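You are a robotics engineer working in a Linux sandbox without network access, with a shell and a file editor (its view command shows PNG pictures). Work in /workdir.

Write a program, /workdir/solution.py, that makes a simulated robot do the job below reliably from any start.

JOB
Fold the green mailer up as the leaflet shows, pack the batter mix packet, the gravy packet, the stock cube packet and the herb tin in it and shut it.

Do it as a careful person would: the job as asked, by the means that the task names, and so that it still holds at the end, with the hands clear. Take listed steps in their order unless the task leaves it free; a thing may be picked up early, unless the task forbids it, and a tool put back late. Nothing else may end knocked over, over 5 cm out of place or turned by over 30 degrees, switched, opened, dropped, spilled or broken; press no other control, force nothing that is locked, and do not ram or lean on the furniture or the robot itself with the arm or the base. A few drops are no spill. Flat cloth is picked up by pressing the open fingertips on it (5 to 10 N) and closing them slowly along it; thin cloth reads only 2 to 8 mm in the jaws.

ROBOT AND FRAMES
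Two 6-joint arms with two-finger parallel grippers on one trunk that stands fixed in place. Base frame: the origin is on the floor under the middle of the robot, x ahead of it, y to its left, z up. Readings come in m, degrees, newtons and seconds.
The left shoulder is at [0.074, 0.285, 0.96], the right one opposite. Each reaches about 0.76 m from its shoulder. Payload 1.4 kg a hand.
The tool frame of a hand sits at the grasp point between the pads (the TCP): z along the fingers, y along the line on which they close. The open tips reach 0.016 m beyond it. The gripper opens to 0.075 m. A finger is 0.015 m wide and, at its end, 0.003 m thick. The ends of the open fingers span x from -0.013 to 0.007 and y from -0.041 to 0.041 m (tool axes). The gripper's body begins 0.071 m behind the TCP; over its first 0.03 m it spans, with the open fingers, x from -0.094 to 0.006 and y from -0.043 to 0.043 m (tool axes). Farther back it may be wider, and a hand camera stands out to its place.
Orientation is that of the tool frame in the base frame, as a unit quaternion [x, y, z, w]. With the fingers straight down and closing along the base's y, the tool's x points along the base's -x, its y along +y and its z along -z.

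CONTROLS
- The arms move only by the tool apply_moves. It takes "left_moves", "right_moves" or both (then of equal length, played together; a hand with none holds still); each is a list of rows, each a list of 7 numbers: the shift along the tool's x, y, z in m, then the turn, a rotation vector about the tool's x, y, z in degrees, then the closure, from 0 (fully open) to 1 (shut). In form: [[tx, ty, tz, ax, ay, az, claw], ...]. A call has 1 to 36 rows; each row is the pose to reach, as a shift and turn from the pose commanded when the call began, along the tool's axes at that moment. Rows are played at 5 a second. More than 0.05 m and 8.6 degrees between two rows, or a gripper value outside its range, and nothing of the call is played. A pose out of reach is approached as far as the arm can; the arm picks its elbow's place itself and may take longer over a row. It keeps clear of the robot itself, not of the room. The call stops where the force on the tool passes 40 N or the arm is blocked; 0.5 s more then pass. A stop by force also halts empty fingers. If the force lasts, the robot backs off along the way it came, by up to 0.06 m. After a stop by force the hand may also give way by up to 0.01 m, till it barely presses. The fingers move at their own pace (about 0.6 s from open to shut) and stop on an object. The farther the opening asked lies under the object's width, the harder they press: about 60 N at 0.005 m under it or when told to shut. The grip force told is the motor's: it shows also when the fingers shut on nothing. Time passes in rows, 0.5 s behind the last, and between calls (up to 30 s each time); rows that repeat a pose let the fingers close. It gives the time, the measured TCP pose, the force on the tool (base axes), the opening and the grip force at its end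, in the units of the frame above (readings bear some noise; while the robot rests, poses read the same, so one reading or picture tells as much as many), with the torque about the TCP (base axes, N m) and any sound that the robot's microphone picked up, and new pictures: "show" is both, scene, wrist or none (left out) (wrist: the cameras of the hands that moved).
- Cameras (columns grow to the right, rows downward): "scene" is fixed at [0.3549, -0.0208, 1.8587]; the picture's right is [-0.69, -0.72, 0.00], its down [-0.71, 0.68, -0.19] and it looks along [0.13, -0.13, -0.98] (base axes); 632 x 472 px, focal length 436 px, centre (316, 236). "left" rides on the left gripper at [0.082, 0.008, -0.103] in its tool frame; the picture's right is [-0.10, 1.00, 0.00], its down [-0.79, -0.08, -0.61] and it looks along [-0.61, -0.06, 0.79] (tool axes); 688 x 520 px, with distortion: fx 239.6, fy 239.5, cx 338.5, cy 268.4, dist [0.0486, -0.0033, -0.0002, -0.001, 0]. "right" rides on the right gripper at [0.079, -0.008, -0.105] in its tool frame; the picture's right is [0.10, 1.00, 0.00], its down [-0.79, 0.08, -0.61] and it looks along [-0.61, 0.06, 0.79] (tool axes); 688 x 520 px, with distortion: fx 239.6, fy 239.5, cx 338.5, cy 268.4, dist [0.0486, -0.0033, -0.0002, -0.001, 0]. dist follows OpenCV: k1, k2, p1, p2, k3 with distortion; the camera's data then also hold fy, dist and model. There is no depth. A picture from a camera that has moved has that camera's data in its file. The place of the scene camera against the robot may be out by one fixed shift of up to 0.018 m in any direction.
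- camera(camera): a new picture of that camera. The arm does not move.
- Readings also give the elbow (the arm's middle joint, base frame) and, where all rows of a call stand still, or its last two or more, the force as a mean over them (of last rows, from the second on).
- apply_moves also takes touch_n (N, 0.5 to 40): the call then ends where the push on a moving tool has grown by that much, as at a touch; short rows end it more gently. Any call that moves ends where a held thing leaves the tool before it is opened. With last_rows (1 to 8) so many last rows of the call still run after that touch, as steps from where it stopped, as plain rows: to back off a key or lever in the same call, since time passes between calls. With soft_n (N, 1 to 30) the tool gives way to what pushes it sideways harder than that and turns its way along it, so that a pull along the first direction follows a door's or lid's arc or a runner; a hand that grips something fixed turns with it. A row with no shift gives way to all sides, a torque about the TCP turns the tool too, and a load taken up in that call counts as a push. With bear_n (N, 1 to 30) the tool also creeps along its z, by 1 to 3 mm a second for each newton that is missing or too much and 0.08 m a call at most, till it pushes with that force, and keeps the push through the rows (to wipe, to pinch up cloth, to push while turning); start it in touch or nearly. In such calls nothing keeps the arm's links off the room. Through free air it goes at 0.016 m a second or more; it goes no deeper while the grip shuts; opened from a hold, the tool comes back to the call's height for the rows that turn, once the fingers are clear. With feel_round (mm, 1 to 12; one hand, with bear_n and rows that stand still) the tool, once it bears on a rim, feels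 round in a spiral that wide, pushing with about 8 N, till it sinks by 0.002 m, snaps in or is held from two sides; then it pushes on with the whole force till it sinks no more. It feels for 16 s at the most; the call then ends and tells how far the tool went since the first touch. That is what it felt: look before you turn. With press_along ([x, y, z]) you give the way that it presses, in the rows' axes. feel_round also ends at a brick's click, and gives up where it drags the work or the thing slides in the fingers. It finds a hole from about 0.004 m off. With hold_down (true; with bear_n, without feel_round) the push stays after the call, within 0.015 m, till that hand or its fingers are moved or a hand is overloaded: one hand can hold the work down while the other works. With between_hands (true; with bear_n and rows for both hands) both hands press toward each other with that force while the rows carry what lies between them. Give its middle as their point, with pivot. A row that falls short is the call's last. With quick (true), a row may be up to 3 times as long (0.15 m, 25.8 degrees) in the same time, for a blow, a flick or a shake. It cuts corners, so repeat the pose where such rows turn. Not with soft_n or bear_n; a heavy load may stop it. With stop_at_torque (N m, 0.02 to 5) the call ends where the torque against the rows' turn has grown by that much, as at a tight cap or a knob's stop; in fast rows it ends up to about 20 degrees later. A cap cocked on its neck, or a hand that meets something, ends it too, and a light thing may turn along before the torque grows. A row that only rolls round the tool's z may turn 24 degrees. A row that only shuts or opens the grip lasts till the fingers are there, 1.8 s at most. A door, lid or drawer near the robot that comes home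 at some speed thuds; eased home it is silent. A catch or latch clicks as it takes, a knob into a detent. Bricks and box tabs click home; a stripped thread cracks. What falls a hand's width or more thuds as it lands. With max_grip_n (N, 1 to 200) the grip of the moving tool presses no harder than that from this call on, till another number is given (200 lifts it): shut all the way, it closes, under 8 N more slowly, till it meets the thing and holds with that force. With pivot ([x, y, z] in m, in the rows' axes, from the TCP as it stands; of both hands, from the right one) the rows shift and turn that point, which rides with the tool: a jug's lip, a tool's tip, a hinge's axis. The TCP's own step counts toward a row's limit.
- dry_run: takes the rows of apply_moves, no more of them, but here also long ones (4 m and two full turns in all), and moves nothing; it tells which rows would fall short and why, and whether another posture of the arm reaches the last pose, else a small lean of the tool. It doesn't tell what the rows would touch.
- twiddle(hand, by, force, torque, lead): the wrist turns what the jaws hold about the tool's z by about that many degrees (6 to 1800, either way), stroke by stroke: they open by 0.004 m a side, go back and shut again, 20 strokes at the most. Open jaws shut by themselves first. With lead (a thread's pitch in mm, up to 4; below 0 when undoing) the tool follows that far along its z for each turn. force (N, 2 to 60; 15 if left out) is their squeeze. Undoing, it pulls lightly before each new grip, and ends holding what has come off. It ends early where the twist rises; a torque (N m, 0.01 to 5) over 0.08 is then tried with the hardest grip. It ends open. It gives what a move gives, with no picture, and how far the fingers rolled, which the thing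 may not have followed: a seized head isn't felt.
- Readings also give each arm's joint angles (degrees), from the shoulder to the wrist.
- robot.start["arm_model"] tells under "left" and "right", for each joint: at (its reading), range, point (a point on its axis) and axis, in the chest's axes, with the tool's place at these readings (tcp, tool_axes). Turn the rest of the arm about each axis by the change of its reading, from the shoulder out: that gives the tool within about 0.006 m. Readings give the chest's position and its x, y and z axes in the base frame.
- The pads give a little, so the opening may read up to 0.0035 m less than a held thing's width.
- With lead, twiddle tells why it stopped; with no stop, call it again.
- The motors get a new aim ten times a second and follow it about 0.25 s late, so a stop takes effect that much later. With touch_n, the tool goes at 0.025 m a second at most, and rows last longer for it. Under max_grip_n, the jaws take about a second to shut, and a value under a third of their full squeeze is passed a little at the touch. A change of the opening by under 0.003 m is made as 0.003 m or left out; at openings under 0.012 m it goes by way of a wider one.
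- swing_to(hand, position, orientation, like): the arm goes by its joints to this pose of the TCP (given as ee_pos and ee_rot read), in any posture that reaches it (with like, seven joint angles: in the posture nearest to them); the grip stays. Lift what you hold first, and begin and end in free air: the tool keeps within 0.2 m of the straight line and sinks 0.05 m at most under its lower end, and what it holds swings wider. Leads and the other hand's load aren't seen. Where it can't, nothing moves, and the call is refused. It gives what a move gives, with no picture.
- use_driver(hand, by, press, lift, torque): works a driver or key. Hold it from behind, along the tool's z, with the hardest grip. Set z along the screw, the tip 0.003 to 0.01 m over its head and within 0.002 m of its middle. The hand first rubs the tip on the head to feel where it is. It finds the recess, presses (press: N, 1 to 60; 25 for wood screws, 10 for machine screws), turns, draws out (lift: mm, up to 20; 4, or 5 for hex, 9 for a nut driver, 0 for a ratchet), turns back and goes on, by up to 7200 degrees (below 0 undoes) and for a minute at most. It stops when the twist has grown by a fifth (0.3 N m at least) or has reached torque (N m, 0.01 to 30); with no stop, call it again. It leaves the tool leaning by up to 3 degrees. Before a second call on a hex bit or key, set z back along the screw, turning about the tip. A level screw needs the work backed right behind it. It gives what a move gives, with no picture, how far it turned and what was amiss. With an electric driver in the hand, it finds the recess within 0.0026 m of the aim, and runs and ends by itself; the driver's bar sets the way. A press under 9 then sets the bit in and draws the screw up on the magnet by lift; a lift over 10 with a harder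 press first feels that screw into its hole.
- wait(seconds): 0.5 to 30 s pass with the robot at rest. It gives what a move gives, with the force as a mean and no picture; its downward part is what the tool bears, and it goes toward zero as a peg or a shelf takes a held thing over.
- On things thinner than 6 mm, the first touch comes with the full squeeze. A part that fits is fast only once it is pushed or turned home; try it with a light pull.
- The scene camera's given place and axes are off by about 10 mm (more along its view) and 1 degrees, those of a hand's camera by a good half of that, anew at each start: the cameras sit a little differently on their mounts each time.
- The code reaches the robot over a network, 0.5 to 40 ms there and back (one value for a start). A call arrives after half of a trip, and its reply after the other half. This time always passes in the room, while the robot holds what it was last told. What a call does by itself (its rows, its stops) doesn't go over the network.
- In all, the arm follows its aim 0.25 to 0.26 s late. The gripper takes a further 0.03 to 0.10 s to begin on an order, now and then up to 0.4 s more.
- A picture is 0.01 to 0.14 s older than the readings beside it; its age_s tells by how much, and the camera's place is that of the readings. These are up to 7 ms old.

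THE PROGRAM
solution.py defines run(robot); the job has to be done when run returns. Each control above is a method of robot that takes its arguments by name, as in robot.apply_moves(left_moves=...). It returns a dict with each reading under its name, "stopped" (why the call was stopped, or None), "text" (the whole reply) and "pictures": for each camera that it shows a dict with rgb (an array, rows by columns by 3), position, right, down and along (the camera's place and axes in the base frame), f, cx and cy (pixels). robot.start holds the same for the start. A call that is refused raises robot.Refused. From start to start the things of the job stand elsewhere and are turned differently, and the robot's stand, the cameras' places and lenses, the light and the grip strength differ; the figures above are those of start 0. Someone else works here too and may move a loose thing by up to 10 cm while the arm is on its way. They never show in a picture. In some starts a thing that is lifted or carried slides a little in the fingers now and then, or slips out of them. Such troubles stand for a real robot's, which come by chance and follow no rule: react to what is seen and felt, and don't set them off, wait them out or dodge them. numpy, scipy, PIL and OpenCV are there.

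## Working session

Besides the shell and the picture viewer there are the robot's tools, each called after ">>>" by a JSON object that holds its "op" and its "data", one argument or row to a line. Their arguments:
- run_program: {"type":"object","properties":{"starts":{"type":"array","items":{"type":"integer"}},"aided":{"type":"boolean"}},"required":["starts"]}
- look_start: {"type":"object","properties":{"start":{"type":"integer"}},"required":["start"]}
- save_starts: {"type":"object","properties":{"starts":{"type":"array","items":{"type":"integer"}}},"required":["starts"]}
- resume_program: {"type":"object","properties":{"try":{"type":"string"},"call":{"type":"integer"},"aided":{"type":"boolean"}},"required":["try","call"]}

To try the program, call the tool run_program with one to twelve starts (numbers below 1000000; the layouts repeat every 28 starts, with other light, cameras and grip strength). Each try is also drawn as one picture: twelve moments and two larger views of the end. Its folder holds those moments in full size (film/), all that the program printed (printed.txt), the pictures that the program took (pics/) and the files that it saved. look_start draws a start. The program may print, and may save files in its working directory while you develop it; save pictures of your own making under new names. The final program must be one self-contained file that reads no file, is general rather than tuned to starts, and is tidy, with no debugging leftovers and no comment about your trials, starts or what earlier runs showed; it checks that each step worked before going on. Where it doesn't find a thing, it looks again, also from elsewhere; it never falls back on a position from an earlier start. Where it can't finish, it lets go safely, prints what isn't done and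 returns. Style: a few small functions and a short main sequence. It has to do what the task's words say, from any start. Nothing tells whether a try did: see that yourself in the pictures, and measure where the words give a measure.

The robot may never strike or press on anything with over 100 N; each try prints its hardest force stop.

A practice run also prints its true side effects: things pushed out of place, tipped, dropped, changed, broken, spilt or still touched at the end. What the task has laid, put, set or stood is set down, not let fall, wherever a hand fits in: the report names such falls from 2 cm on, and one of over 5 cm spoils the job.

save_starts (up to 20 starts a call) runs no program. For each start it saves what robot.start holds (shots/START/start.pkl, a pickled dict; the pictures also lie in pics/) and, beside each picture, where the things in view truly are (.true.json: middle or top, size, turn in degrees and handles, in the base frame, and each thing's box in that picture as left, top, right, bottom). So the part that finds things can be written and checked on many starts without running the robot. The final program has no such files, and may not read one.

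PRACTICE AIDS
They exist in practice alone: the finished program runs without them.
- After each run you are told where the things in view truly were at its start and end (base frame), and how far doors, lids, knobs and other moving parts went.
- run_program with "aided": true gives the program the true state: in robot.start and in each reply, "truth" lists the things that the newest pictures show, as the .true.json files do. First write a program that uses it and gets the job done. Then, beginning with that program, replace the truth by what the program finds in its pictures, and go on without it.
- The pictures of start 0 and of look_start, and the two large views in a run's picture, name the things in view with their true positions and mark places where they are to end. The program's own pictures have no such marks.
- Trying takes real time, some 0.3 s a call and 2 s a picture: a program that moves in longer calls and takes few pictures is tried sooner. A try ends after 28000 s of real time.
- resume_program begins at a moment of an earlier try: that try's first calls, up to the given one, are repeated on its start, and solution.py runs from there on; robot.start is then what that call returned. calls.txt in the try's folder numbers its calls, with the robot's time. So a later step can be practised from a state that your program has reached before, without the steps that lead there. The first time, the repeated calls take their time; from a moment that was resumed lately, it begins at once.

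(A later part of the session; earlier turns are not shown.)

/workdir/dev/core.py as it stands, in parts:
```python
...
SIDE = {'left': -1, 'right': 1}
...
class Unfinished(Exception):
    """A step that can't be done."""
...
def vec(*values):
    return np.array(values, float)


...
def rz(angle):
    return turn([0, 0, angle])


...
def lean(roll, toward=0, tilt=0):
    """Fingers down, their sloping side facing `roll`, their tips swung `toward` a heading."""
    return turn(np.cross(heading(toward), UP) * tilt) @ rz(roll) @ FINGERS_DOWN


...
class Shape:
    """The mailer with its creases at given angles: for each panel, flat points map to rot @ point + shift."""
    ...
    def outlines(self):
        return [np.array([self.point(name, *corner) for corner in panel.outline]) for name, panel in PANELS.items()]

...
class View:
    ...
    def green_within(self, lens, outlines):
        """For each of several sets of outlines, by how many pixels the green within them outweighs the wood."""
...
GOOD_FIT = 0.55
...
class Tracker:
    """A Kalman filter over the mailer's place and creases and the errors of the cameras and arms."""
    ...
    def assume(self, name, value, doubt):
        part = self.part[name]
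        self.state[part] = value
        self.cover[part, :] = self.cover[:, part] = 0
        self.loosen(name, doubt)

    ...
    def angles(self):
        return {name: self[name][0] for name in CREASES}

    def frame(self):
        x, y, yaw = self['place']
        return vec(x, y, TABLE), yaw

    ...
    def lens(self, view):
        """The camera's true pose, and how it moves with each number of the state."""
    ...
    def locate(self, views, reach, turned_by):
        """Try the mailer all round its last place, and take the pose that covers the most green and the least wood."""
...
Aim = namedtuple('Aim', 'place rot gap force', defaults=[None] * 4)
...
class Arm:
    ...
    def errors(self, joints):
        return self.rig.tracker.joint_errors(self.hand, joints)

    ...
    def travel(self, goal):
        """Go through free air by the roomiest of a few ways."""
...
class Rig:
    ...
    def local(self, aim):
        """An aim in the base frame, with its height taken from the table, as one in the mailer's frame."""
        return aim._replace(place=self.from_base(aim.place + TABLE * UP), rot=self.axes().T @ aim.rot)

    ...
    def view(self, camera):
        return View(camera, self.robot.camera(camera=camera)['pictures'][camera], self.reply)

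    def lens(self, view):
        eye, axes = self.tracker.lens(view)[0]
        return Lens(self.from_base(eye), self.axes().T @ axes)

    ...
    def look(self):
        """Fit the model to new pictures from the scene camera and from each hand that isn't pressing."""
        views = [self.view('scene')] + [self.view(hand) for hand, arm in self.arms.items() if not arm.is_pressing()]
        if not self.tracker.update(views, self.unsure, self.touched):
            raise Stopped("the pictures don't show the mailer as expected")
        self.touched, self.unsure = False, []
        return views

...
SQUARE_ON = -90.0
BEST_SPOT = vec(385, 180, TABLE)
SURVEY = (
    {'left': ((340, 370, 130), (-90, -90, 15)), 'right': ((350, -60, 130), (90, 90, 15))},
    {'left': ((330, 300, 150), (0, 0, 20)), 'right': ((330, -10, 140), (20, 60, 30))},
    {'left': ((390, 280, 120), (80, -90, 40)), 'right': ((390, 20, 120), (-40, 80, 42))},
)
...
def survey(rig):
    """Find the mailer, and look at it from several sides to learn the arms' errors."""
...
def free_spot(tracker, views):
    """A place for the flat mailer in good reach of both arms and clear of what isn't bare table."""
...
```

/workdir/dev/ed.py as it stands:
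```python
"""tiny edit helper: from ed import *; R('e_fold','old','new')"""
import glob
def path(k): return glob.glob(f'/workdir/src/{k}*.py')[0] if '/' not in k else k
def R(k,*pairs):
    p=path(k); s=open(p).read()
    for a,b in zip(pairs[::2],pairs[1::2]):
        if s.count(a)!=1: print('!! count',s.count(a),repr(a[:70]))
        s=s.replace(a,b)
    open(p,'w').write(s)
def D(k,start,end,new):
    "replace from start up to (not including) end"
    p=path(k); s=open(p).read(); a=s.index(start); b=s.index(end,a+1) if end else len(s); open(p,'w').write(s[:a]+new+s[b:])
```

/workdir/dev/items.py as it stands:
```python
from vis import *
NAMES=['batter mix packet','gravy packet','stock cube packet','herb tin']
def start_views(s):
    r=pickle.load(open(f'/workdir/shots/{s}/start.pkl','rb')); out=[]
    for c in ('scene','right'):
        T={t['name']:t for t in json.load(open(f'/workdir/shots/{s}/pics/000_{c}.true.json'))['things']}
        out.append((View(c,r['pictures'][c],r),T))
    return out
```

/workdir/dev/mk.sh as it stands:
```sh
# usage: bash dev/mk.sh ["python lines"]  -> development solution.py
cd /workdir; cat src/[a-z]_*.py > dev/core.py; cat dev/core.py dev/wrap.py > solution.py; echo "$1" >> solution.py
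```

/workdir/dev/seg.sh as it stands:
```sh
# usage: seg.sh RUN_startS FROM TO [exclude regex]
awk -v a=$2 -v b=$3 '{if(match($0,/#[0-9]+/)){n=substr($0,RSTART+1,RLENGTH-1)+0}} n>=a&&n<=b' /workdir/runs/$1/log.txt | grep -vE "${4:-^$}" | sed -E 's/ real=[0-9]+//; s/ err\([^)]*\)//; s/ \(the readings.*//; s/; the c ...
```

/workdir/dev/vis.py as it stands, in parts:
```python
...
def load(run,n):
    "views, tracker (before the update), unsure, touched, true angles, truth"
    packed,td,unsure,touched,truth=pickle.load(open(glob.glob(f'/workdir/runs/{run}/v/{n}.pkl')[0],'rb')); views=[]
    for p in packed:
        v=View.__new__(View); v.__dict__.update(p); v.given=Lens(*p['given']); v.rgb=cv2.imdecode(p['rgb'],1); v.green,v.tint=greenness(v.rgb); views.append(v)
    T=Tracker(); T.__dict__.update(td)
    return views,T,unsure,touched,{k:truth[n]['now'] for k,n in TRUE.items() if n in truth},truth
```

```bash
cd /workdir; cat src/c_track.py
```

```text
# ---------------------------------------------------------------- pictures

Lens = namedtuple('Lens', 'eye axes')
Edges = namedtuple('Edges', 'panel points across open')


def greenness(rgb):
    """Two maps. The first is above 0.06 on the mailer's faces alone; the second dips most on its brown cut edges."""
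    red, green, blue = cv2.split(cv2.GaussianBlur(rgb.astype(np.float32), (0, 0), 0.7))
    return [green - np.maximum(red, 0.88 * blue), 0.7 * (green - red)] / (green + red + 20)


def twists(points, axes):
    """The motions (shift of the base frame's origin, turn) made by a degree about each axis."""
    return np.radians(np.c_[np.cross(points, axes), axes])


def pose_twists(place, axes):
    return np.r_[np.c_[axes.T, np.zeros((3, 3))], twists(np.tile(place, (3, 1)), axes.T)]


def read_pose(reply, hand):
    return vec(*reply[hand + '_ee_pos']) * 1000, Rotation.from_quat(reply[hand + '_ee_rot']).as_matrix()


def read_joints(reply, hand):
    return joints_for(hand, *read_pose(reply, hand))


class View:
    """A picture with the readings that go with it."""

    def __init__(self, camera, picture, reply):
        self.camera, self.rgb = camera, picture['rgb']
        self.green, self.tint = greenness(self.rgb)
        self.focal = vec(picture['f'], picture.get('fy', picture['f']))
        self.centre = vec(picture['cx'], picture['cy'])
        self.distortion = vec(*picture.get('dist', np.zeros(5)))
        axes = Rotation.from_matrix(vec(picture['right'], picture['down'], picture['along']).T).as_matrix()
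        self.given = Lens(vec(*picture['position']) * 1000, axes)
        self.joints = {hand: read_joints(reply, hand) for hand in SIDE}
        self.gaps = {hand: reply[hand + '_finger_gap'] * 1000 for hand in SIDE}

    def pixels(self, lens, points):
        local = (points - lens.eye) @ lens.axes
        flat = local[..., :2] / np.maximum(local[..., 2:], 1)
        k1, k2, p1, p2, _ = self.distortion
        square = np.minimum(np.sum(flat ** 2, axis=-1, keepdims=True), 6)
        bent = flat * (1 + k1 * square + k2 * square ** 2 + 2 * np.clip(flat, -3, 3) @ [[p2], [p1]]) + square * [p2, p1]
        return bent * self.focal + self.centre

    def shows(self, lens, balls, points):
        """Which of the points lie in the picture, and not behind an arm."""
        pixels, sight = self.pixels(lens, points), unit(points - lens.eye)
        middles, radii = balls
        along = np.clip(sight @ (middles - lens.eye).T, 0, np.linalg.norm(points - lens.eye, axis=1)[:, None])
        clear = np.linalg.norm(lens.eye + along[..., None] * sight[:, None] - middles, axis=2) > radii
        inside = (pixels > 4) & (pixels < vec(*self.green.shape[::-1]) - 4)
        return inside.all(axis=1) & clear.all(axis=1) & (sight @ lens.axes[:, 2] > 0.3)

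    def green_within(self, lens, outlines):
        """For each of several sets of outlines, by how many pixels the green within them outweighs the wood."""
        evidence = cv2.resize(np.float32(self.green > 0.07) - (self.green < -0.04), None, None, 0.25, 0.25, cv2.INTER_AREA)
        scores = []
        for polygons in zip(*(np.int32(np.clip(self.pixels(lens, outline), -9999, 9999) / 4) for outline in outlines)):
            covered = np.zeros_like(evidence)
            for polygon in polygons:
                cv2.fillConvexPoly(covered, polygon, 1)
            scores.append(np.vdot(covered, evidence))
        return 16 * vec(*scores)

    def edges(self, lens, shape, balls, chosen=slice(None)):
        """The points of the rim at which green should end in this picture.

        `across` is a step of about a pixel off the card; `open` marks those with no card behind.
        """
        panel, flat, outward, cut = (part[chosen] for part in RIM)
        rots = shape.rots[panel]
        points = np.einsum('nij,nj->ni', rots, flat) + shape.shifts[panel]
        outward, normal = np.einsum('nij,nj->ni', rots, outward), rots[:, :, 2]
        normal = normal * np.sign(np.sum(normal * (lens.eye - points), axis=1, keepdims=True))
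        points = points + normal * CARD / 2
        reach = np.linalg.norm(points - lens.eye, axis=1)
        sight = (points - lens.eye) / reach[:, None]
        across = unit(np.cross(sight, np.cross(normal, outward)))
        across *= np.sign(np.sum(across * outward, axis=1, keepdims=True))
        pixel = reach / self.focal[0]
        cut_width = -CARD * np.sum(across * normal, axis=1) / pixel
        across *= pixel[:, None]
        is_open = np.isinf(shape.first_hit(lens.eye, points + across * (3 + 4 / pixel[:, None])))
        seen = self.shows(lens, balls, points) & (is_open | (cut & (cut_width > 1.2)))
        seen &= (1 - shape.first_hit(lens.eye, points)) * reach < 1
        seen &= np.isfinite(shape.first_hit(lens.eye, points - across * (2 + 1 / pixel[:, None])))
        points = points + ~cut[:, None] * outward * CARD / 2
        return Edges(panel[seen], points[seen], across[seen], is_open[seen])

    def edge_strength(self, lens, edges, radius):
        """Steps across each edge, and how plainly green ends at each of them."""
        start = self.pixels(lens, edges.points)
        step = self.pixels(lens, edges.points + edges.across) - start
        steps = np.arange(-radius - 6, radius + 6.01, 0.5)
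        line = start[:, None] + steps[:, None] * step[:, None]
        aside = step[:, None, ::-1] * [1.5, -1.5]
        lines = np.moveaxis([line - aside, line, line + aside], -1, 0)[::-1]
        green, tint = (map_coordinates(picture, lines, order=1, mode='nearest').mean(axis=0)
                       for picture in (self.green, self.tint))
        at = np.arange(12, len(steps) - 12)
        onto_room = (np.minimum(green[:, at + 2], green[:, at + 4]) < 0.07) & (green[:, at + 11] < 0.06)
        onto_cut = np.minimum(tint[:, at + 2], tint[:, at + 4]) < 0.7 * tint[:, at - 5]
        fall = np.where(edges.open[:, None], onto_room * (green[:, at - 2] - green[:, at + 2]),
                        onto_cut * (tint[:, at - 2] - tint[:, at + 2]))
        return steps[at], np.maximum(fall, 0) * (green[:, at - 5] > 0.06)


# ---------------------------------------------------------------- fitting the model to pictures

ARM_DOUBTS = {
    'offset': vec(1.2, 3, 3, 3.5, 1.5, 1.5),            # of each joint's reading
    'sag': vec(1e-3, 0.12, 0.12, 0.5, 0.5, 0.5),        # degrees for each N m of the arm's weight
    'local': vec(0.15, 0.2, 0.2, 0.3, 0.3, 0.3),        # what holds only near the posture last seen
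    'mount': vec(2.5, 2.5, 2.5, 0.5, 0.5, 0.5),         # of the hand's camera, in the tool's axes
}
LOCAL_RANGE = 60.0
GOOD_FIT = 0.55


def likely_folds(crease):
    if crease == 'lid':
        return [{'lid': lid, 'tuck': tuck} for lid in range(-10, 91, 4) for tuck in (50, 70, 90)]
    if 'outer' not in crease:
        return [{crease: angle} for angle in range(-50, 120, 4)]
    curls = [(outer, *curl) for outer in range(0, 70, 4) for curl in ((0, 0), (26, 0), (55, 3), (55, 50))] + [(90, 80, 99)]
    return [side_folded(crease.split()[0], *angles) for angles in curls]


class Tracker:
    """A Kalman filter over the mailer's place and creases and the errors of the cameras and arms."""

    def __init__(self):
        doubts = {'place': vec(30, 30, 10), 'scene': vec(14, 14, 20, 1, 1, 1)}
        doubts.update({name: vec(0.3) for name in CREASES})
        doubts.update({f'{hand} {name}': doubt for hand in SIDE for name, doubt in ARM_DOUBTS.items()})
        ends = np.cumsum([len(doubt) for doubt in doubts.values()])
        self.part = {name: slice(end - len(doubt), end) for (name, doubt), end in zip(doubts.items(), ends)}
        self.state = np.zeros(ends[-1])
        self.cover = np.diag(np.concatenate(list(doubts.values())) ** 2)
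        self.seen_at, self.locked = {hand: np.zeros(6) for hand in SIDE}, set()

    def __getitem__(self, name):
        return self.state[self.part[name]]

    def assume(self, name, value, doubt):
        part = self.part[name]
        self.state[part] = value
        self.cover[part, :] = self.cover[:, part] = 0
        self.loosen(name, doubt)

    def lock(self, angles):
        self.locked.update(angles)
        for crease, angle in angles.items():
            self.assume(crease, angle, 0.2)

    def loosen(self, name, doubt):
        part = self.part[name]
        self.cover[part, part] += np.diag(np.atleast_1d(doubt) ** 2)

    def doubt(self, name):
        return np.sqrt(np.diag(self.cover)[self.part[name]])

    def angles(self):
        return {name: self[name][0] for name in CREASES}

    def frame(self):
        x, y, yaw = self['place']
        return vec(x, y, TABLE), yaw

    def shape(self, changes=()):
        return Shape({**self.angles(), **dict(changes)}, *self.frame())

    def nearness(self, hand, joints):
        return np.exp(-np.linalg.norm(joints - self.seen_at[hand]) / LOCAL_RANGE)

    def joint_errors(self, hand, joints):
        return (self[hand + ' offset'] + self[hand + ' sag'] * weight_torques(hand, joints)
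                + self[hand + ' local'] * self.nearness(hand, joints))

    def lens(self, view):
        """The camera's true pose, and how it moves with each number of the state."""
        motions = np.zeros((len(self.state), 6))
        hand = view.camera
        if hand == 'scene':
            error = self['scene']
            lens = Lens(view.given.eye + view.given.axes @ error[:3], view.given.axes @ turn(error[3:]))
            motions[self.part['scene']] = pose_twists(*lens)
            return lens, motions
        joints, error = view.joints[hand], self[hand + ' mount']
        read, true = posture(hand, joints), posture(hand, joints + self.joint_errors(hand, joints))
        lens = Lens(true.tcp + true.rot @ (read.rot.T @ (view.given.eye - read.tcp) + error[:3]),
                    true.rot @ turn(error[3:]) @ read.rot.T @ view.given.axes)
        by_joint = twists(true.points, true.axes)
        motions[self.part[hand + ' offset']] = motions[self.part[hand + ' local']] = by_joint
        motions[self.part[hand + ' sag']] = by_joint * weight_torques(hand, joints)[:, None]
        motions[self.part[hand + ' mount']] = pose_twists(lens.eye, true.rot)
        return lens, motions

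    def balls(self, view):
        """What the arms hide from this camera."""
        middles, radii = [], []
        for hand, joints in view.joints.items():
            balls = arm_balls(hand, joints + self.joint_errors(hand, joints), view.gaps[hand])
            keep = slice(-3 if hand == view.camera else None)
            middles.append(balls[0][keep])
            radii.append(balls[1][keep] + (1 if hand == view.camera else 6))
        return np.concatenate(middles), np.concatenate(radii)

    def take_in(self, view):
        """Forget as much of an arm's local error as it has moved since its last picture."""
        hand = view.camera
        if hand in SIDE:
            kept = 0.9 * self.nearness(hand, view.joints[hand])
            part = self.part[hand + ' local']
            self.state[part] *= kept
            self.cover[part, :] *= kept
            self.cover[:, part] *= kept
            self.loosen(hand + ' local', ARM_DOUBTS['local'] * np.sqrt(1 - kept ** 2))
            self.seen_at[hand] = view.joints[hand]

    def measure(self, view, shape, widest):
        """For each edge that was found: how far off it is, how that changes with the state, and its noise."""
        lens, camera_motions = self.lens(view)
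        edges = view.edges(lens, shape, self.balls(view))
        pixel = np.linalg.norm(edges.across, axis=1)
        pull = edges.across / pixel[:, None] ** 2
        wrench = np.c_[pull, np.cross(edges.points, pull)]
        slopes = -wrench @ camera_motions.T
        slopes[:, self.part['place']] = wrench @ pose_twists(self.frame()[0], np.eye(3))[[0, 1, 5]].T
        creases = slice(self.part[CREASES[0]].start, self.part[CREASES[-1]].stop)
        slopes[:, creases] = wrench @ twists(*map(np.array, zip(*shape.hinges))).T * MOVED_BY[edges.panel]
        noise = np.hypot(0.4, 0.7 / pixel)
        radius = np.minimum(3 * np.sqrt(np.sum(slopes @ self.cover * slopes, axis=1)), widest) + 2.5 * noise
        steps, strength = view.edge_strength(lens, edges, int(radius.max(initial=1)) + 2)
        nearby = np.clip(1 - (steps / radius[:, None]) ** 2, 0, 1)
        best = np.argmax((np.minimum(strength, 0.06) + 0.1 * strength) * nearby, axis=1)
        peak = strength ** 2 * (abs(steps - steps[best, None]) <= 2)
        found = (strength * (nearby > 0)).max(axis=1, initial=0) > 0.035
        off = peak @ steps / (peak.sum(axis=1) + 1e-12)
        return off[found], slopes[found], noise[found], len(found)

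    def refine(self, views):
        """Fit the state to the views. Gives how many edges then agree, and how many should."""
        prior, information = self.state.copy(), np.linalg.inv(self.cover)
        for widest in (45, 45, 32, 22, 14, 9, 5, 3, 1.5, 1):
            shape = self.shape()
            *parts, expected = zip(*(self.measure(view, shape, widest) for view in views))
            off, slopes, noise = map(np.concatenate, parts)
            change = np.zeros(len(prior))
            for spread in (widest, widest / 3, widest / 6):
                rest = off - slopes @ change
                scale = np.hypot(noise, spread / 2)
                weights = 1 / (8 * scale ** 2 * (1 + (rest / (1.5 * scale)) ** 2))
                total = information + slopes.T * weights @ slopes
                change = np.linalg.solve(total, slopes.T * weights @ off + information @ (prior - self.state))
            self.state = self.state + change
        self.cover = np.linalg.inv(total)
        return int(np.sum(abs(off - slopes @ change) < 2 * noise + 0.5)), sum(expected)

    def agreement(self, views, crease, folds):
        """Score each way to fold what hangs on a crease: by the green it covers, and by edges that only it explains."""
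        chosen = MOVED_BY[RIM.panel, CREASES.index(crease)]
        shapes = [*map(self.shape, folds)]
        scores, outlines = np.zeros(len(folds)), [*map(np.array, zip(*(shape.outlines() for shape in shapes)))]
        for view in views:
            lens, balls = self.lens(view)[0], self.balls(view)
            pixel = np.linalg.norm(self.frame()[0] - lens.eye) / view.focal[0]
            scores += view.green_within(lens, outlines) * (pixel / 20) ** 2
            others = np.concatenate([view.edges(lens, shape, balls, ~chosen).points for shape in shapes[::len(shapes) // 3]])
            for k, shape in enumerate(shapes):
                edges = view.edges(lens, shape, balls, chosen)
                steps, strength = view.edge_strength(lens, edges, 7)
                slack = 1.2 + 2.5 / np.linalg.norm(edges.across, axis=1, keepdims=True)
                hits = np.minimum(strength / 0.05, 1) * np.clip(1.5 - abs(steps) / slack, 0, 1)
                its_own = np.all(cdist(view.pixels(lens, edges.points), view.pixels(lens, others)) > 1.5 * slack, axis=1)
                scores[k] += np.sum(hits.max(axis=1, initial=0)[its_own] - 0.4)
        return scores

    def locate(self, views, reach, turned_by):
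        """Try the mailer all round its last place, and take the pose that covers the most green and the least wood."""
        outlines = Shape(self.angles()).outlines()
        for steps in (np.linspace(-1, 1, 15), np.linspace(-0.15, 0.15, 11)):
            origin, yaw = self.frame()
            spots, yaws = origin + reach * vec(*((x, y, 0) for x in steps for y in steps)), yaw + turned_by * steps
            scores = [sum(view.green_within(self.lens(view)[0], [spots[:, None] + outline @ rz(-yaw) for outline in outlines])
                          / np.sqrt(np.sum(view.green > 0.07) + 16) for view in views) for yaw in yaws]
            row, column = divmod(np.argmax(scores), len(spots))
            self.assume('place', [*spots[column, :2], yaws[row]], vec(20, 20, 5))

    def settle(self, views, unsure):
        """Refine, and do so again where another angle of an unsure crease suits the pictures better."""
        state, cover = self.state.copy(), self.cover.copy()
        agreeing, expected = self.refine(views)
        for crease in unsure:
            folds = [{}, *likely_folds(crease)]
            scores = self.agreement(views, crease, folds)
            best = folds[np.argmax(scores)]
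            if scores.max() > scores[0] + 3 and any(abs(angle - self[name]) > 5 for name, angle in best.items()):
                for name, angle in best.items():
                    state[self.part[name]] = angle
                self.state, self.cover = state.copy(), cover.copy()
                agreeing, expected = self.refine(views)
        return (agreeing + 10) / (expected + 10)

    def update(self, views, unsure, touched):
        """Take in new pictures. Tells whether the model fits them."""
        self.loosen('place', vec(12, 12, 5) if touched else vec(0.5, 0.5, 0.2))
        for crease in set(CREASES) - self.locked:
            self.loosen(crease, 8 if crease in unsure else 3 if touched and abs(self[crease][0]) > 5 else 0.5)
        for view in views:
            self.take_in(view)
        before = self.state.copy(), self.cover.copy()
        fits = [(self.settle(views, unsure), self.state, self.cover)]
        if fits[0][0] < GOOD_FIT:
            self.state, self.cover = before
            if views[0].camera != 'scene':
                return False
            self.locate(views, 170, 60)
            fits.append((self.settle(views, unsure), self.state, self.cover))
        share, self.state, self.cover = max(fits, key=lambda fit: fit[0])
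        return share > GOOD_FIT / 2
```

```bash
cd /workdir; cat dev/loctest.py | head -30; ls runs/127_start77/pics runs/127_start77/v; python3 - <<'E'
import cv2,glob,numpy as np
fs=sorted(glob.glob('/workdir/runs/127_start77/pics/*.png')); print(fs)
ims=[cv2.resize(cv2.imread(f),(500,376)) for f in fs if 'scene' in f or not '/000' in f]
cv2.imwrite('/tmp/a.png',np.vstack([np.hstack(ims[:2]),np.hstack(ims[-2:])]))
E
```

```text
from items import *
views,T,unsure,touched,ang,truth=load('109_start9',679)
t0=time.time(); T.locate(views,170,60); print(T['place'],time.time()-t0)
for s in range(28):
    v,t=start_views(s)[0]; T=Tracker(); T.assume('place',[385,180,-90],vec(20,20,5)); T.locate([v],260,180); m=t.get('green mailer')
    if m: print(s,*np.round(T['place']-vec(m['centre'][0]*1000,m['centre'][1]*1000,m['yaw'])).astype(int),end='; ')
rng=np.random.default_rng(1); out=[]
for run in sys.argv[1:]:
    for f in sorted(glob.glob(f'/workdir/runs/{run}/v/*.pkl')):
        views,T,unsure,touched,ang,truth=load(run,os.path.basename(f)[:-4])
        if len(views)<2 or rng.random()<.4: continue
        if not T.update(views,unsure,touched): continue
        p=T['place'].copy(); T.state[T.part['place']]+=100*heading(rng.uniform(0,360))+UP*rng.uniform(-25,25)
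        ok=T.update(views,[],False); out.append(f"{run[:3]}#{os.path.basename(f)[:-4]}:{int(ok)}:{abs(T['place']-p).max():.0f}")
print(); print(*out)
runs/127_start77/pics:
000_left.json
000_left.png
000_right.json
000_right.png
000_scene.json
000_scene.png
004_scene.json
004_scene.png
005_left.json
005_left.png
006_right.json
006_right.png

runs/127_start77/v:
5.pkl
['/workdir/runs/127_start77/pics/000_left.png', '/workdir/runs/127_start77/pics/000_right.png', '/workdir/runs/127_start77/pics/000_scene.png', '/workdir/runs/127_start77/pics/004_scene.png', '/workdir/runs/127_start77/pics/005_left.png', '/workdir/runs/127_start77/pics/006_right.png']
```

View /tmp/a.png

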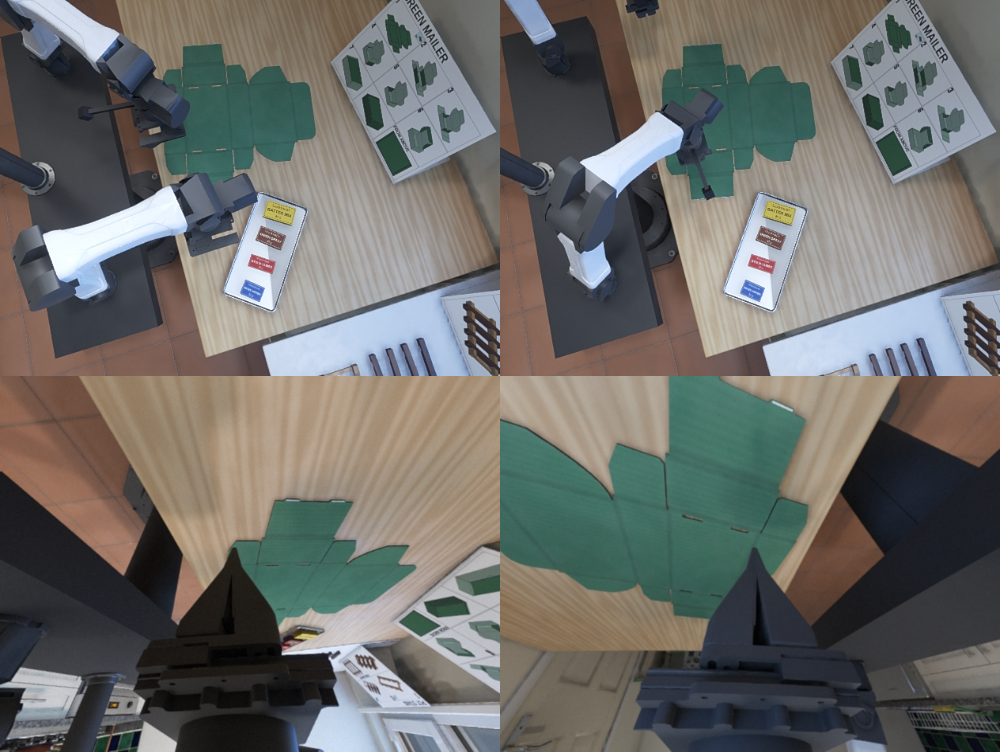

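```bash
cd /workdir/dev; python3 - <<'E'
from ed import *
D('c','    def locate','    def settle','''    def locate(self, views, reach, turned_by):
        """Try the mailer all round its last place, and take the pose that covers the most green and the least wood."""
        def best_near(origin, yaw, reach, count):
            steps = np.linspace(-reach, reach, count)
            spots = origin + vec(*((x, y, 0) for x in steps for y in steps))
            scores = sum(view.green_within(self.lens(view)[0], [spots[:, None] + outline @ rz(-yaw) for outline in outlines])
                         / np.sqrt(np.sum(view.green > 0.07) + 16) for view in views)
            return scores.max(), yaw, tuple(spots[np.argmax(scores)])

        outlines, (origin, yaw) = Shape(self.angles()).outlines(), self.frame()
        rough = sorted(best_near(origin, yaw + turned, reach, 15) for turned in range(-turned_by, turned_by + 1, 12))
        _, yaw, spot = max(best_near(spot, yaw + turned, reach / 8, 9) for _, yaw, spot in rough[-6:] for turned in range(-6, 7, 3))
        self.assume('place', [*spot[:2], yaw], vec(20, 20, 5))

''')
D('e','def survey','def free_spot','''def survey(rig):
    """Find the mailer, and look at it from several sides to learn the arms' errors."""
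    rig.tracker.assume('place', [*BEST_SPOT[:2], SQUARE_ON], vec(20, 20, 5))
    views = []
    for poses in 2 * SURVEY:
        with suppress(Stopped):
            for hand, (place, leaning) in poses.items():
                rig.arms[hand].travel(rig.local(Aim(vec(*place), lean(*leaning), 0)))
            if not views:
                rig.tracker.locate([rig.view(camera) for camera in ('scene', *SIDE)], 260, 180)
            views += rig.look()
        if len(views) == 3 * len(SURVEY):
            rig.spot = free_spot(rig.tracker, views)
            return
    raise Unfinished("the mailer isn't to be seen")


''')
R('c','''        share, self.state, self.cover = max(fits, key=lambda fit: fit[0])
        return share > GOOD_FIT / 2''','''        share, self.state, self.cover = max((GOOD_FIT / 2, *before), *fits, key=lambda fit: fit[0])
        return share > GOOD_FIT / 2''','''            self.state, self.cover = before
''','''            self.state, self.cover = (part.copy() for part in before)
''')
E
cd ..; bash dev/mk.sh; cd dev; cat > /tmp/t.py <<'E'
import sys; sys.path.insert(0,'/workdir/dev')
from items import *
seen=set()
for f in sorted(glob.glob('/workdir/runs/1[12]*/v/5.pkl'))[::-1]:
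    run=f.split('/')[3]; s=run.split('t')[-1]
    if s in seen: continue
    seen.add(s)
    views,T,unsure,touched,ang,truth=load(run,5); m=truth['green mailer']; out=[]
    for vs in (views,views[:1]):
        T=Tracker(); T.assume('place',[385,180,-90],vec(20,20,5)); t0=time.time(); T.locate(vs,260,180); d=T['place']-vec(m['centre'][0]*1000,m['centre'][1]*1000,m['yaw']); out.append(f'{np.hypot(*d[:2]):.0f}/{d[2]:.0f}')
    print(s,*out,end='; ')
print(time.time()-t0)
E
python3 /tmp/t.py
```

```text
77 6/-1 7/-1; 75 20/0 30/0; 71 11/0 20/-3; 70 13/-4 21/-1; 69 5/1 24/-2; 68 4/1 27/1; 67 10/-1 28/-1; 66 16/-1 8/-1; 64 3/4 23/1; 62 7/1 45/1; 61 19/-1 37/2; 56 14/0 25/0; 4 7/0 7/0; 23 8/-3 13/0; 16 9/2 8/-1; 111 9/-2 8/-2; 11 13/-1 18/2; 101 5/1 38/1; 88 5/0 10/-180; 74 13/1 25/1; 35 12/1 23/1; 21 6/2 25/-1; 109 11/0 10/0; 86 19/-2 41/1; 85 4/1 17/1; 72 9/2 18/-1; 65 2/2 18/-1; 59 8/1 30/1; 76 15/0 40/0; 63 15/1 2/1; 7 10/1 24/1; 3 12/1 9/1; 13 9/1 20/1; 12 9/1 31/1; 20 7/0 16/0; 0 5/-3 11/0; 0.2787477970123291
```

```bash
cd /workdir; bash dev/seg.sh 127_start66 210 507 'withdraw|LOOK [lr] |grip_front|grip l' | cut -c1-150 | sed -E 's/ F\([^)]*\)//'
```

```text
#210 LOOK slr 0.82 at(372 195 -89) B~93/159 Lid~0/-9 LBe~-34/-32 RBe~-33/-32
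== #210 STEP fold the ears in t=305
== #210 fold_flaps right 0 t=305
#211 travel<approach l(-80 -73 117) e(0 0 1) g38 Lid=-0 
#220 fold_flap r(140 127 22) e(0 0 -2) g0 
#234 fold_flap r(58 47 27) e(-7 -1 3) g0 M+(-9 5 3 t0) B=83 LFe=-26 RBe=141 
#236 fold_flap r(119 29 19) e(5 7 -5) g0 RBe=81 
#237 fold_flap r(139 9 95) e(-3 6 3) g0 M+(2 -1 -1 t0) 
#241 fold_flap r(142 -129 25) e(0 0 1) g0 
#249 fold_flap r(69 -43 27) e(2 1 1) g0 RFe=154 
#251 fold_flap r(116 -24 22) e(2 -1 -4) g0 M+(1 -2 -1 t0) RFe=99 
#252 fold_flap r(142 -22 94) e(1 2 -5) g0 RFe=89 
#260 LOOK slr 0.89 at(375 199 -87) LFe~-26/-26 RFe~89/89 RBe~83/81
== #260 fold_flaps left 0 t=375
#265 grip r(70 -65 42) e(-2 3 1) g2 M+(1 6 0 t0)
#270 fold_flap l(-139 131 24) e(0 -1 0) g1 
#284 fold_flap l(-69 48 25) e(-1 2 -1) g0 B=79 LBe=157 
#286 fold_flap l(-118 31 28) e(-4 4 -2) g0 LBe=91 
#287 fold_flap l(-135 2 96) e(-1 2 -2) g0 
#291 fold_flap l(-142 -127 25) e(0 -3 0) g0 
#299 fold_flap l(-65 -38 28) e(3 6 2) g0 LFe=158 
#301 fold_flap l(-112 -24 27) e(2 0 -1) g0 LFe=95 
#302 fold_flap l(-122 -21 105) e(2 3 -1) g0 LFe=91 
#310 LOOK slr 0.94 at(381 196 -88) LFe~90/91 LBe~91/91 RFe~89/89
== #310 STEP fold the side walls t=435
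== #310 fold_side right 0 t=435
== #310 crease_side right 0 t=435
== #310 fold_flaps right 0 t=435
#320 fold_flap r(150 36 28) e(2 -1 -2) g0 
#328 fold_flap r(65 54 25) e(0 0 0) g0 RBe=164 
#330 fold_flap r(118 35 28) e(4 7 -3) g0 RFe=71 RBe=96 
#331 fold_flap r(139 14 102) e(-3 5 3) g0 
#339 LOOK slr 0.93 at(385 198 -88) LFe~73/73 RFe~90/71 RBe~98/96
#349 crease_side r(261 -35 10) e(-1 0 -1) g0 
#352 tip_up l(-44 -56 86) e(-1 -3 1) g2 M+(0 -1 0 t20) 
#354 crease_side r(225 -36 7) e(3 -1 -1) g0 M+(-1 -2 0 t20) 
#355 crease_side r(221 -36 23) e(1 -1 -2) g0 l(-45 -78 40) e(-2 -5 -1) F(0 0 16) g2 M+(0 -4 1 t0) RO=9 RT=9 RI=8 
#362 crease_side r(133 -7 111) e(-1 3 4) g30 RO=0 RT=26 RI=-1 
#363 crease_side r(251 -27 128) e(1 3 -2) g0 
#366 LOOK sr 0.85 at(381 199 -88) RFe~85/73 RO~11/0
== #366 crease_side right 1 t=522
#370 crease_side r(262 -36 8) e(1 -1 -2) g0 
#373 tip_up l(-45 -43 85) e(-1 -2 -1) g2 M+(0 9 -1 t20) F=91 
#375 crease_side r(217 -35 9) e(-1 0 0) g0 M+(0 -1 0 t20) 
#376 crease_side r(218 -33 27) e(-2 2 2) g0 l(-46 -71 41) e(-3 -7 -1) F(-2 0 14) g2 M+(-1 -11 0 t0) RO=3 RT=29 RI=1 
#383 crease_side r(132 -6 110) e(-1 3 2) g30 RFe=73 RO=0 
#384 crease_side r(251 -27 128) e(1 3 -2) g0 
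#387 LOOK sr 0.83 at(379 199 -88) RO~12/0
== #387 crease_side right 2 t=550
== #387 fold_flaps right 0 t=550
#401 fold_flap r(153 -39 25) e(1 -1 0) g0 
#409 fold_flap r(67 -42 27) e(-1 2 1) g0 RFe=155 
#411 fold_flap r(116 -24 23) e(2 0 -3) g0 LFe=46 RFe=98 
#412 fold_flap r(140 -21 98) e(-1 3 -2) g0 RFe=92 
#420 LOOK slr 0.94 at(381 201 -87) LFe~69/70 RFe~92/92
#430 crease_side r(263 -35 9) e(1 0 -2) g0 
#433 tip_up l(-43 -49 93) e(0 -5 1) g2 M+(0 0 0 t24) 
#435 crease_side r(213 -35 9) e(-1 0 0) g0 M+(0 0 0 t24) 
#436 crease_side r(216 -31 27) e(-4 4 2) g0 l(-45 -79 40) e(-2 -7 -2) F(-2 -1 12) g2 M+(-2 -9 0 t0) F=90 RO=3 RT=32 
#443 crease_side r(132 -7 112) e(-1 3 4) g30 RO=50 RT=61 RI=9 
#444 crease_side r(251 -27 128) e(1 3 -2) g0 RO=22 RT=31 RI=1 
#447 LOOK sr 0.86 at(374 201 -87) RO~24/22
== #447 set_back right 0 t=634
#452 set_back r(120 119 123) e(-1 2 1) g0 
#456 set_back r(120 86 128) e(-1 1 0) g0 B=89 
#457 set_back r(202 103 142) e(1 6 0) g0 
#460 LOOK sr 0.73 at(375 202 -88) B~89/89
#463 roll_side r(262 -38 23) e(1 -3 0) g0 
#474 roll_side r(135 -9 108) e(2 1 1) g30 RO=58 RT=51 RI=6 
#482 roll_side r(91 -8 57) e(-12 3 28) g58 RBe=124 RO=79 RI=64 
#483 squeeze_side r(89 -9 62) e(-14 1 34) g56 RO=82 RT=29 RI=86 
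#489 LOOK sr 0.69 at(375 202 -87) RO~44/44
== #489 fold_side right 1 t=684
#492 roll_side r(187 -31 80) e(2 -3 -2) g75 
#497 roll_side r(109 -12 52) e(-3 -4 7) g69 RFe=105 RBe=107 RO=67 RT=60 RI=56 
#500 roll_side r(95 -8 59) e(-9 3 31) g61 RFe=92 RBe=133 RO=75 RT=25 RI=91 
#501 squeeze_side r(92 -11 64) e(-11 -1 36) g60 RT=16 RI=99 
#507 LOOK sr 0.69 at(378 202 -88) RO~43/43
== #507 fold_side right 2 t=706
```

```bash
cd /workdir; for d in runs/1[012][0-9]_start*; do [ -f $d/log.txt ] && grep -E '^== .*(crease_side|fold_side|STEP pack)' $d/log.txt | sed -E 's/^== #[0-9]+ //; s/ t=.*//; s/crease_side /c/; s/fold_side /F/; s/right /R/; s/left /L/; s/STEP pack.*/ok/' | tr '\n' ' ' | sed "s/^\(.\)/${d#runs/}: \1/; s/FR0 cR0 FL0 cL0 ok/OK/; s/$/| /"; done; echo; bash dev/seg.sh 127_start71 325 413 'withdraw|LOOK [lr] |grip_front|grip l' | cut -c1-150
```

```text
100_start9: FR0 cR0 | 101_start9: FR0 cR0 FR1 | 104_start9: FL0 cL0 | 110_start13: ok | 110_start20: ok | 112_start7: ok | 113_start13: ok | 113_start21: ok | 113_start35: ok | 114_start13: ok | 114_start20: ok | 114_start21: ok | 114_start35: ok | 115_start0: FR0 cR0 FR1 FR2 | 115_start7: FR0 cR0 FR1 FR2 FR3 | 116_start7: FR0 | 117_start7: FR0 FR1 | 119_start12: FR0 cR0 | 119_start13: OK | 119_start3: FR0 cR0 FL0 cL0 cL1 ok | 119_start7: OK | 122_start59: OK | 122_start63: OK | 122_start65: OK | 122_start68: FR0 cR0 | 122_start72: FR0 cR0 | 122_start74: FR0 cR0 cR1 | 122_start76: FR0 cR0 FR1 FL0 cL0 ok | 123_start109: OK | 123_start59: OK | 123_start65: OK | 123_start66: OK | 123_start68: OK | 123_start72: OK | 123_start85: OK | 123_start86: FR0 cR0 | 127_start56: OK | 127_start61: OK | 127_start62: OK | 127_start64: OK | 127_start66: FR0 cR0 cR1 cR2 FR1 FR2 | 127_start67: OK | 127_start68: OK | 127_start69: OK |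 127_start70: OK | 127_start71: FR0 cR0 FR1 FR2 | 127_start75: OK | 
#325 LOOK slr 0.91 at(390 182 -88) LFe~91/91 LBe~91/91 RFe~94/90
== #325 STEP fold the side walls t=465
== #325 fold_side right 0 t=465
== #325 crease_side right 0 t=465
#335 crease_side r(262 -34 9) e(1 1 -1) F(0 0 0) g0 
#338 tip_up l(-43 -53 85) e(-1 -2 1) F(0 -2 0) g2 M+(-1 -1 0 t20) 
#340 crease_side r(224 -37 7) e(2 -2 -1) F(1 -1 1) g0 M+(0 -1 1 t20) 
#341 crease_side r(220 -36 24) e(0 -1 -1) F(0 0 -2) g0 l(-43 -77 39) e(-1 -5 -2) F(1 0 14) g2 M+(0 -5 0 t0) RO=12 RT=7 RI=6 
#348 crease_side r(132 -6 112) e(-2 4 4) F(2 -3 -1) g30 RO=81 
#349 crease_side r(250 -27 127) e(0 3 -3) F(-2 0 -2) g0 RO=40 RT=1 RI=1 
#352 LOOK sr 0.88 at(386 184 -87) RO~36/40
== #352 set_back right 0 t=505
#357 set_back r(121 119 118) e(0 1 -3) F(2 -2 0) g0 
#361 set_back r(121 86 127) e(0 1 -1) F(-1 3 0) g0 
#362 set_back r(202 104 141) e(1 6 -2) F(0 3 0) g0 B=89 
#365 LOOK sr 0.85 at(386 185 -87) B~90/89
#368 roll_side r(258 -37 46) e(3 -2 -1) F(1 0 0) g0 
#378 roll_side r(138 -10 106) e(5 -1 -2) F(0 -2 -1) g30 RO=80 RT=4 
#386 roll_side r(106 -12 21) e(3 -1 -8) F(-1 -1 1) g52 RO=89 RT=98 RI=60 
#387 squeeze_side r(92 -10 29) e(-11 0 1) F(1 -2 0) g34 RT=95 RI=54 
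#388 grip r(97 -10 29) e(-6 0 1) F(5 -1 1) g22 RT=91 RI=71
#389 squeeze_side r(103 -11 30) e(0 -1 0) F(6 -2 2) g11 RT=71 RI=109 
#390 grip r(105 -12 25) e(2 -2 -5) F(2 -3 -1) g18
#392 squeeze_side r(103 -10 33) e(0 0 -3) F(-2 1 0) g18 
#393 grip r(104 -9 34) e(1 1 -2) F(-3 2 0) g9 RT=69 RI=111
#394 fold_side r(104 -9 33) e(1 1 3) F(-2 0 2) g9 RT=72 RI=108 
#400 LOOK sr 0.83 at(386 184 -87) RO~89/90
== #400 fold_side right 1 t=569
#404 bear_down r(103 -5 80) e(1 0 0) F(0 1 2) g38 
#407 bear_down r(105 -7 65) e(3 -2 -5) F(0 0 1) g38 
#408 bear_down r(106 -8 62) e(4 -3 -8) F(3 -2 16) g38 
#413 LOOK sr 0.83 at(386 184 -87)
== #413 fold_side right 2 t=583
```

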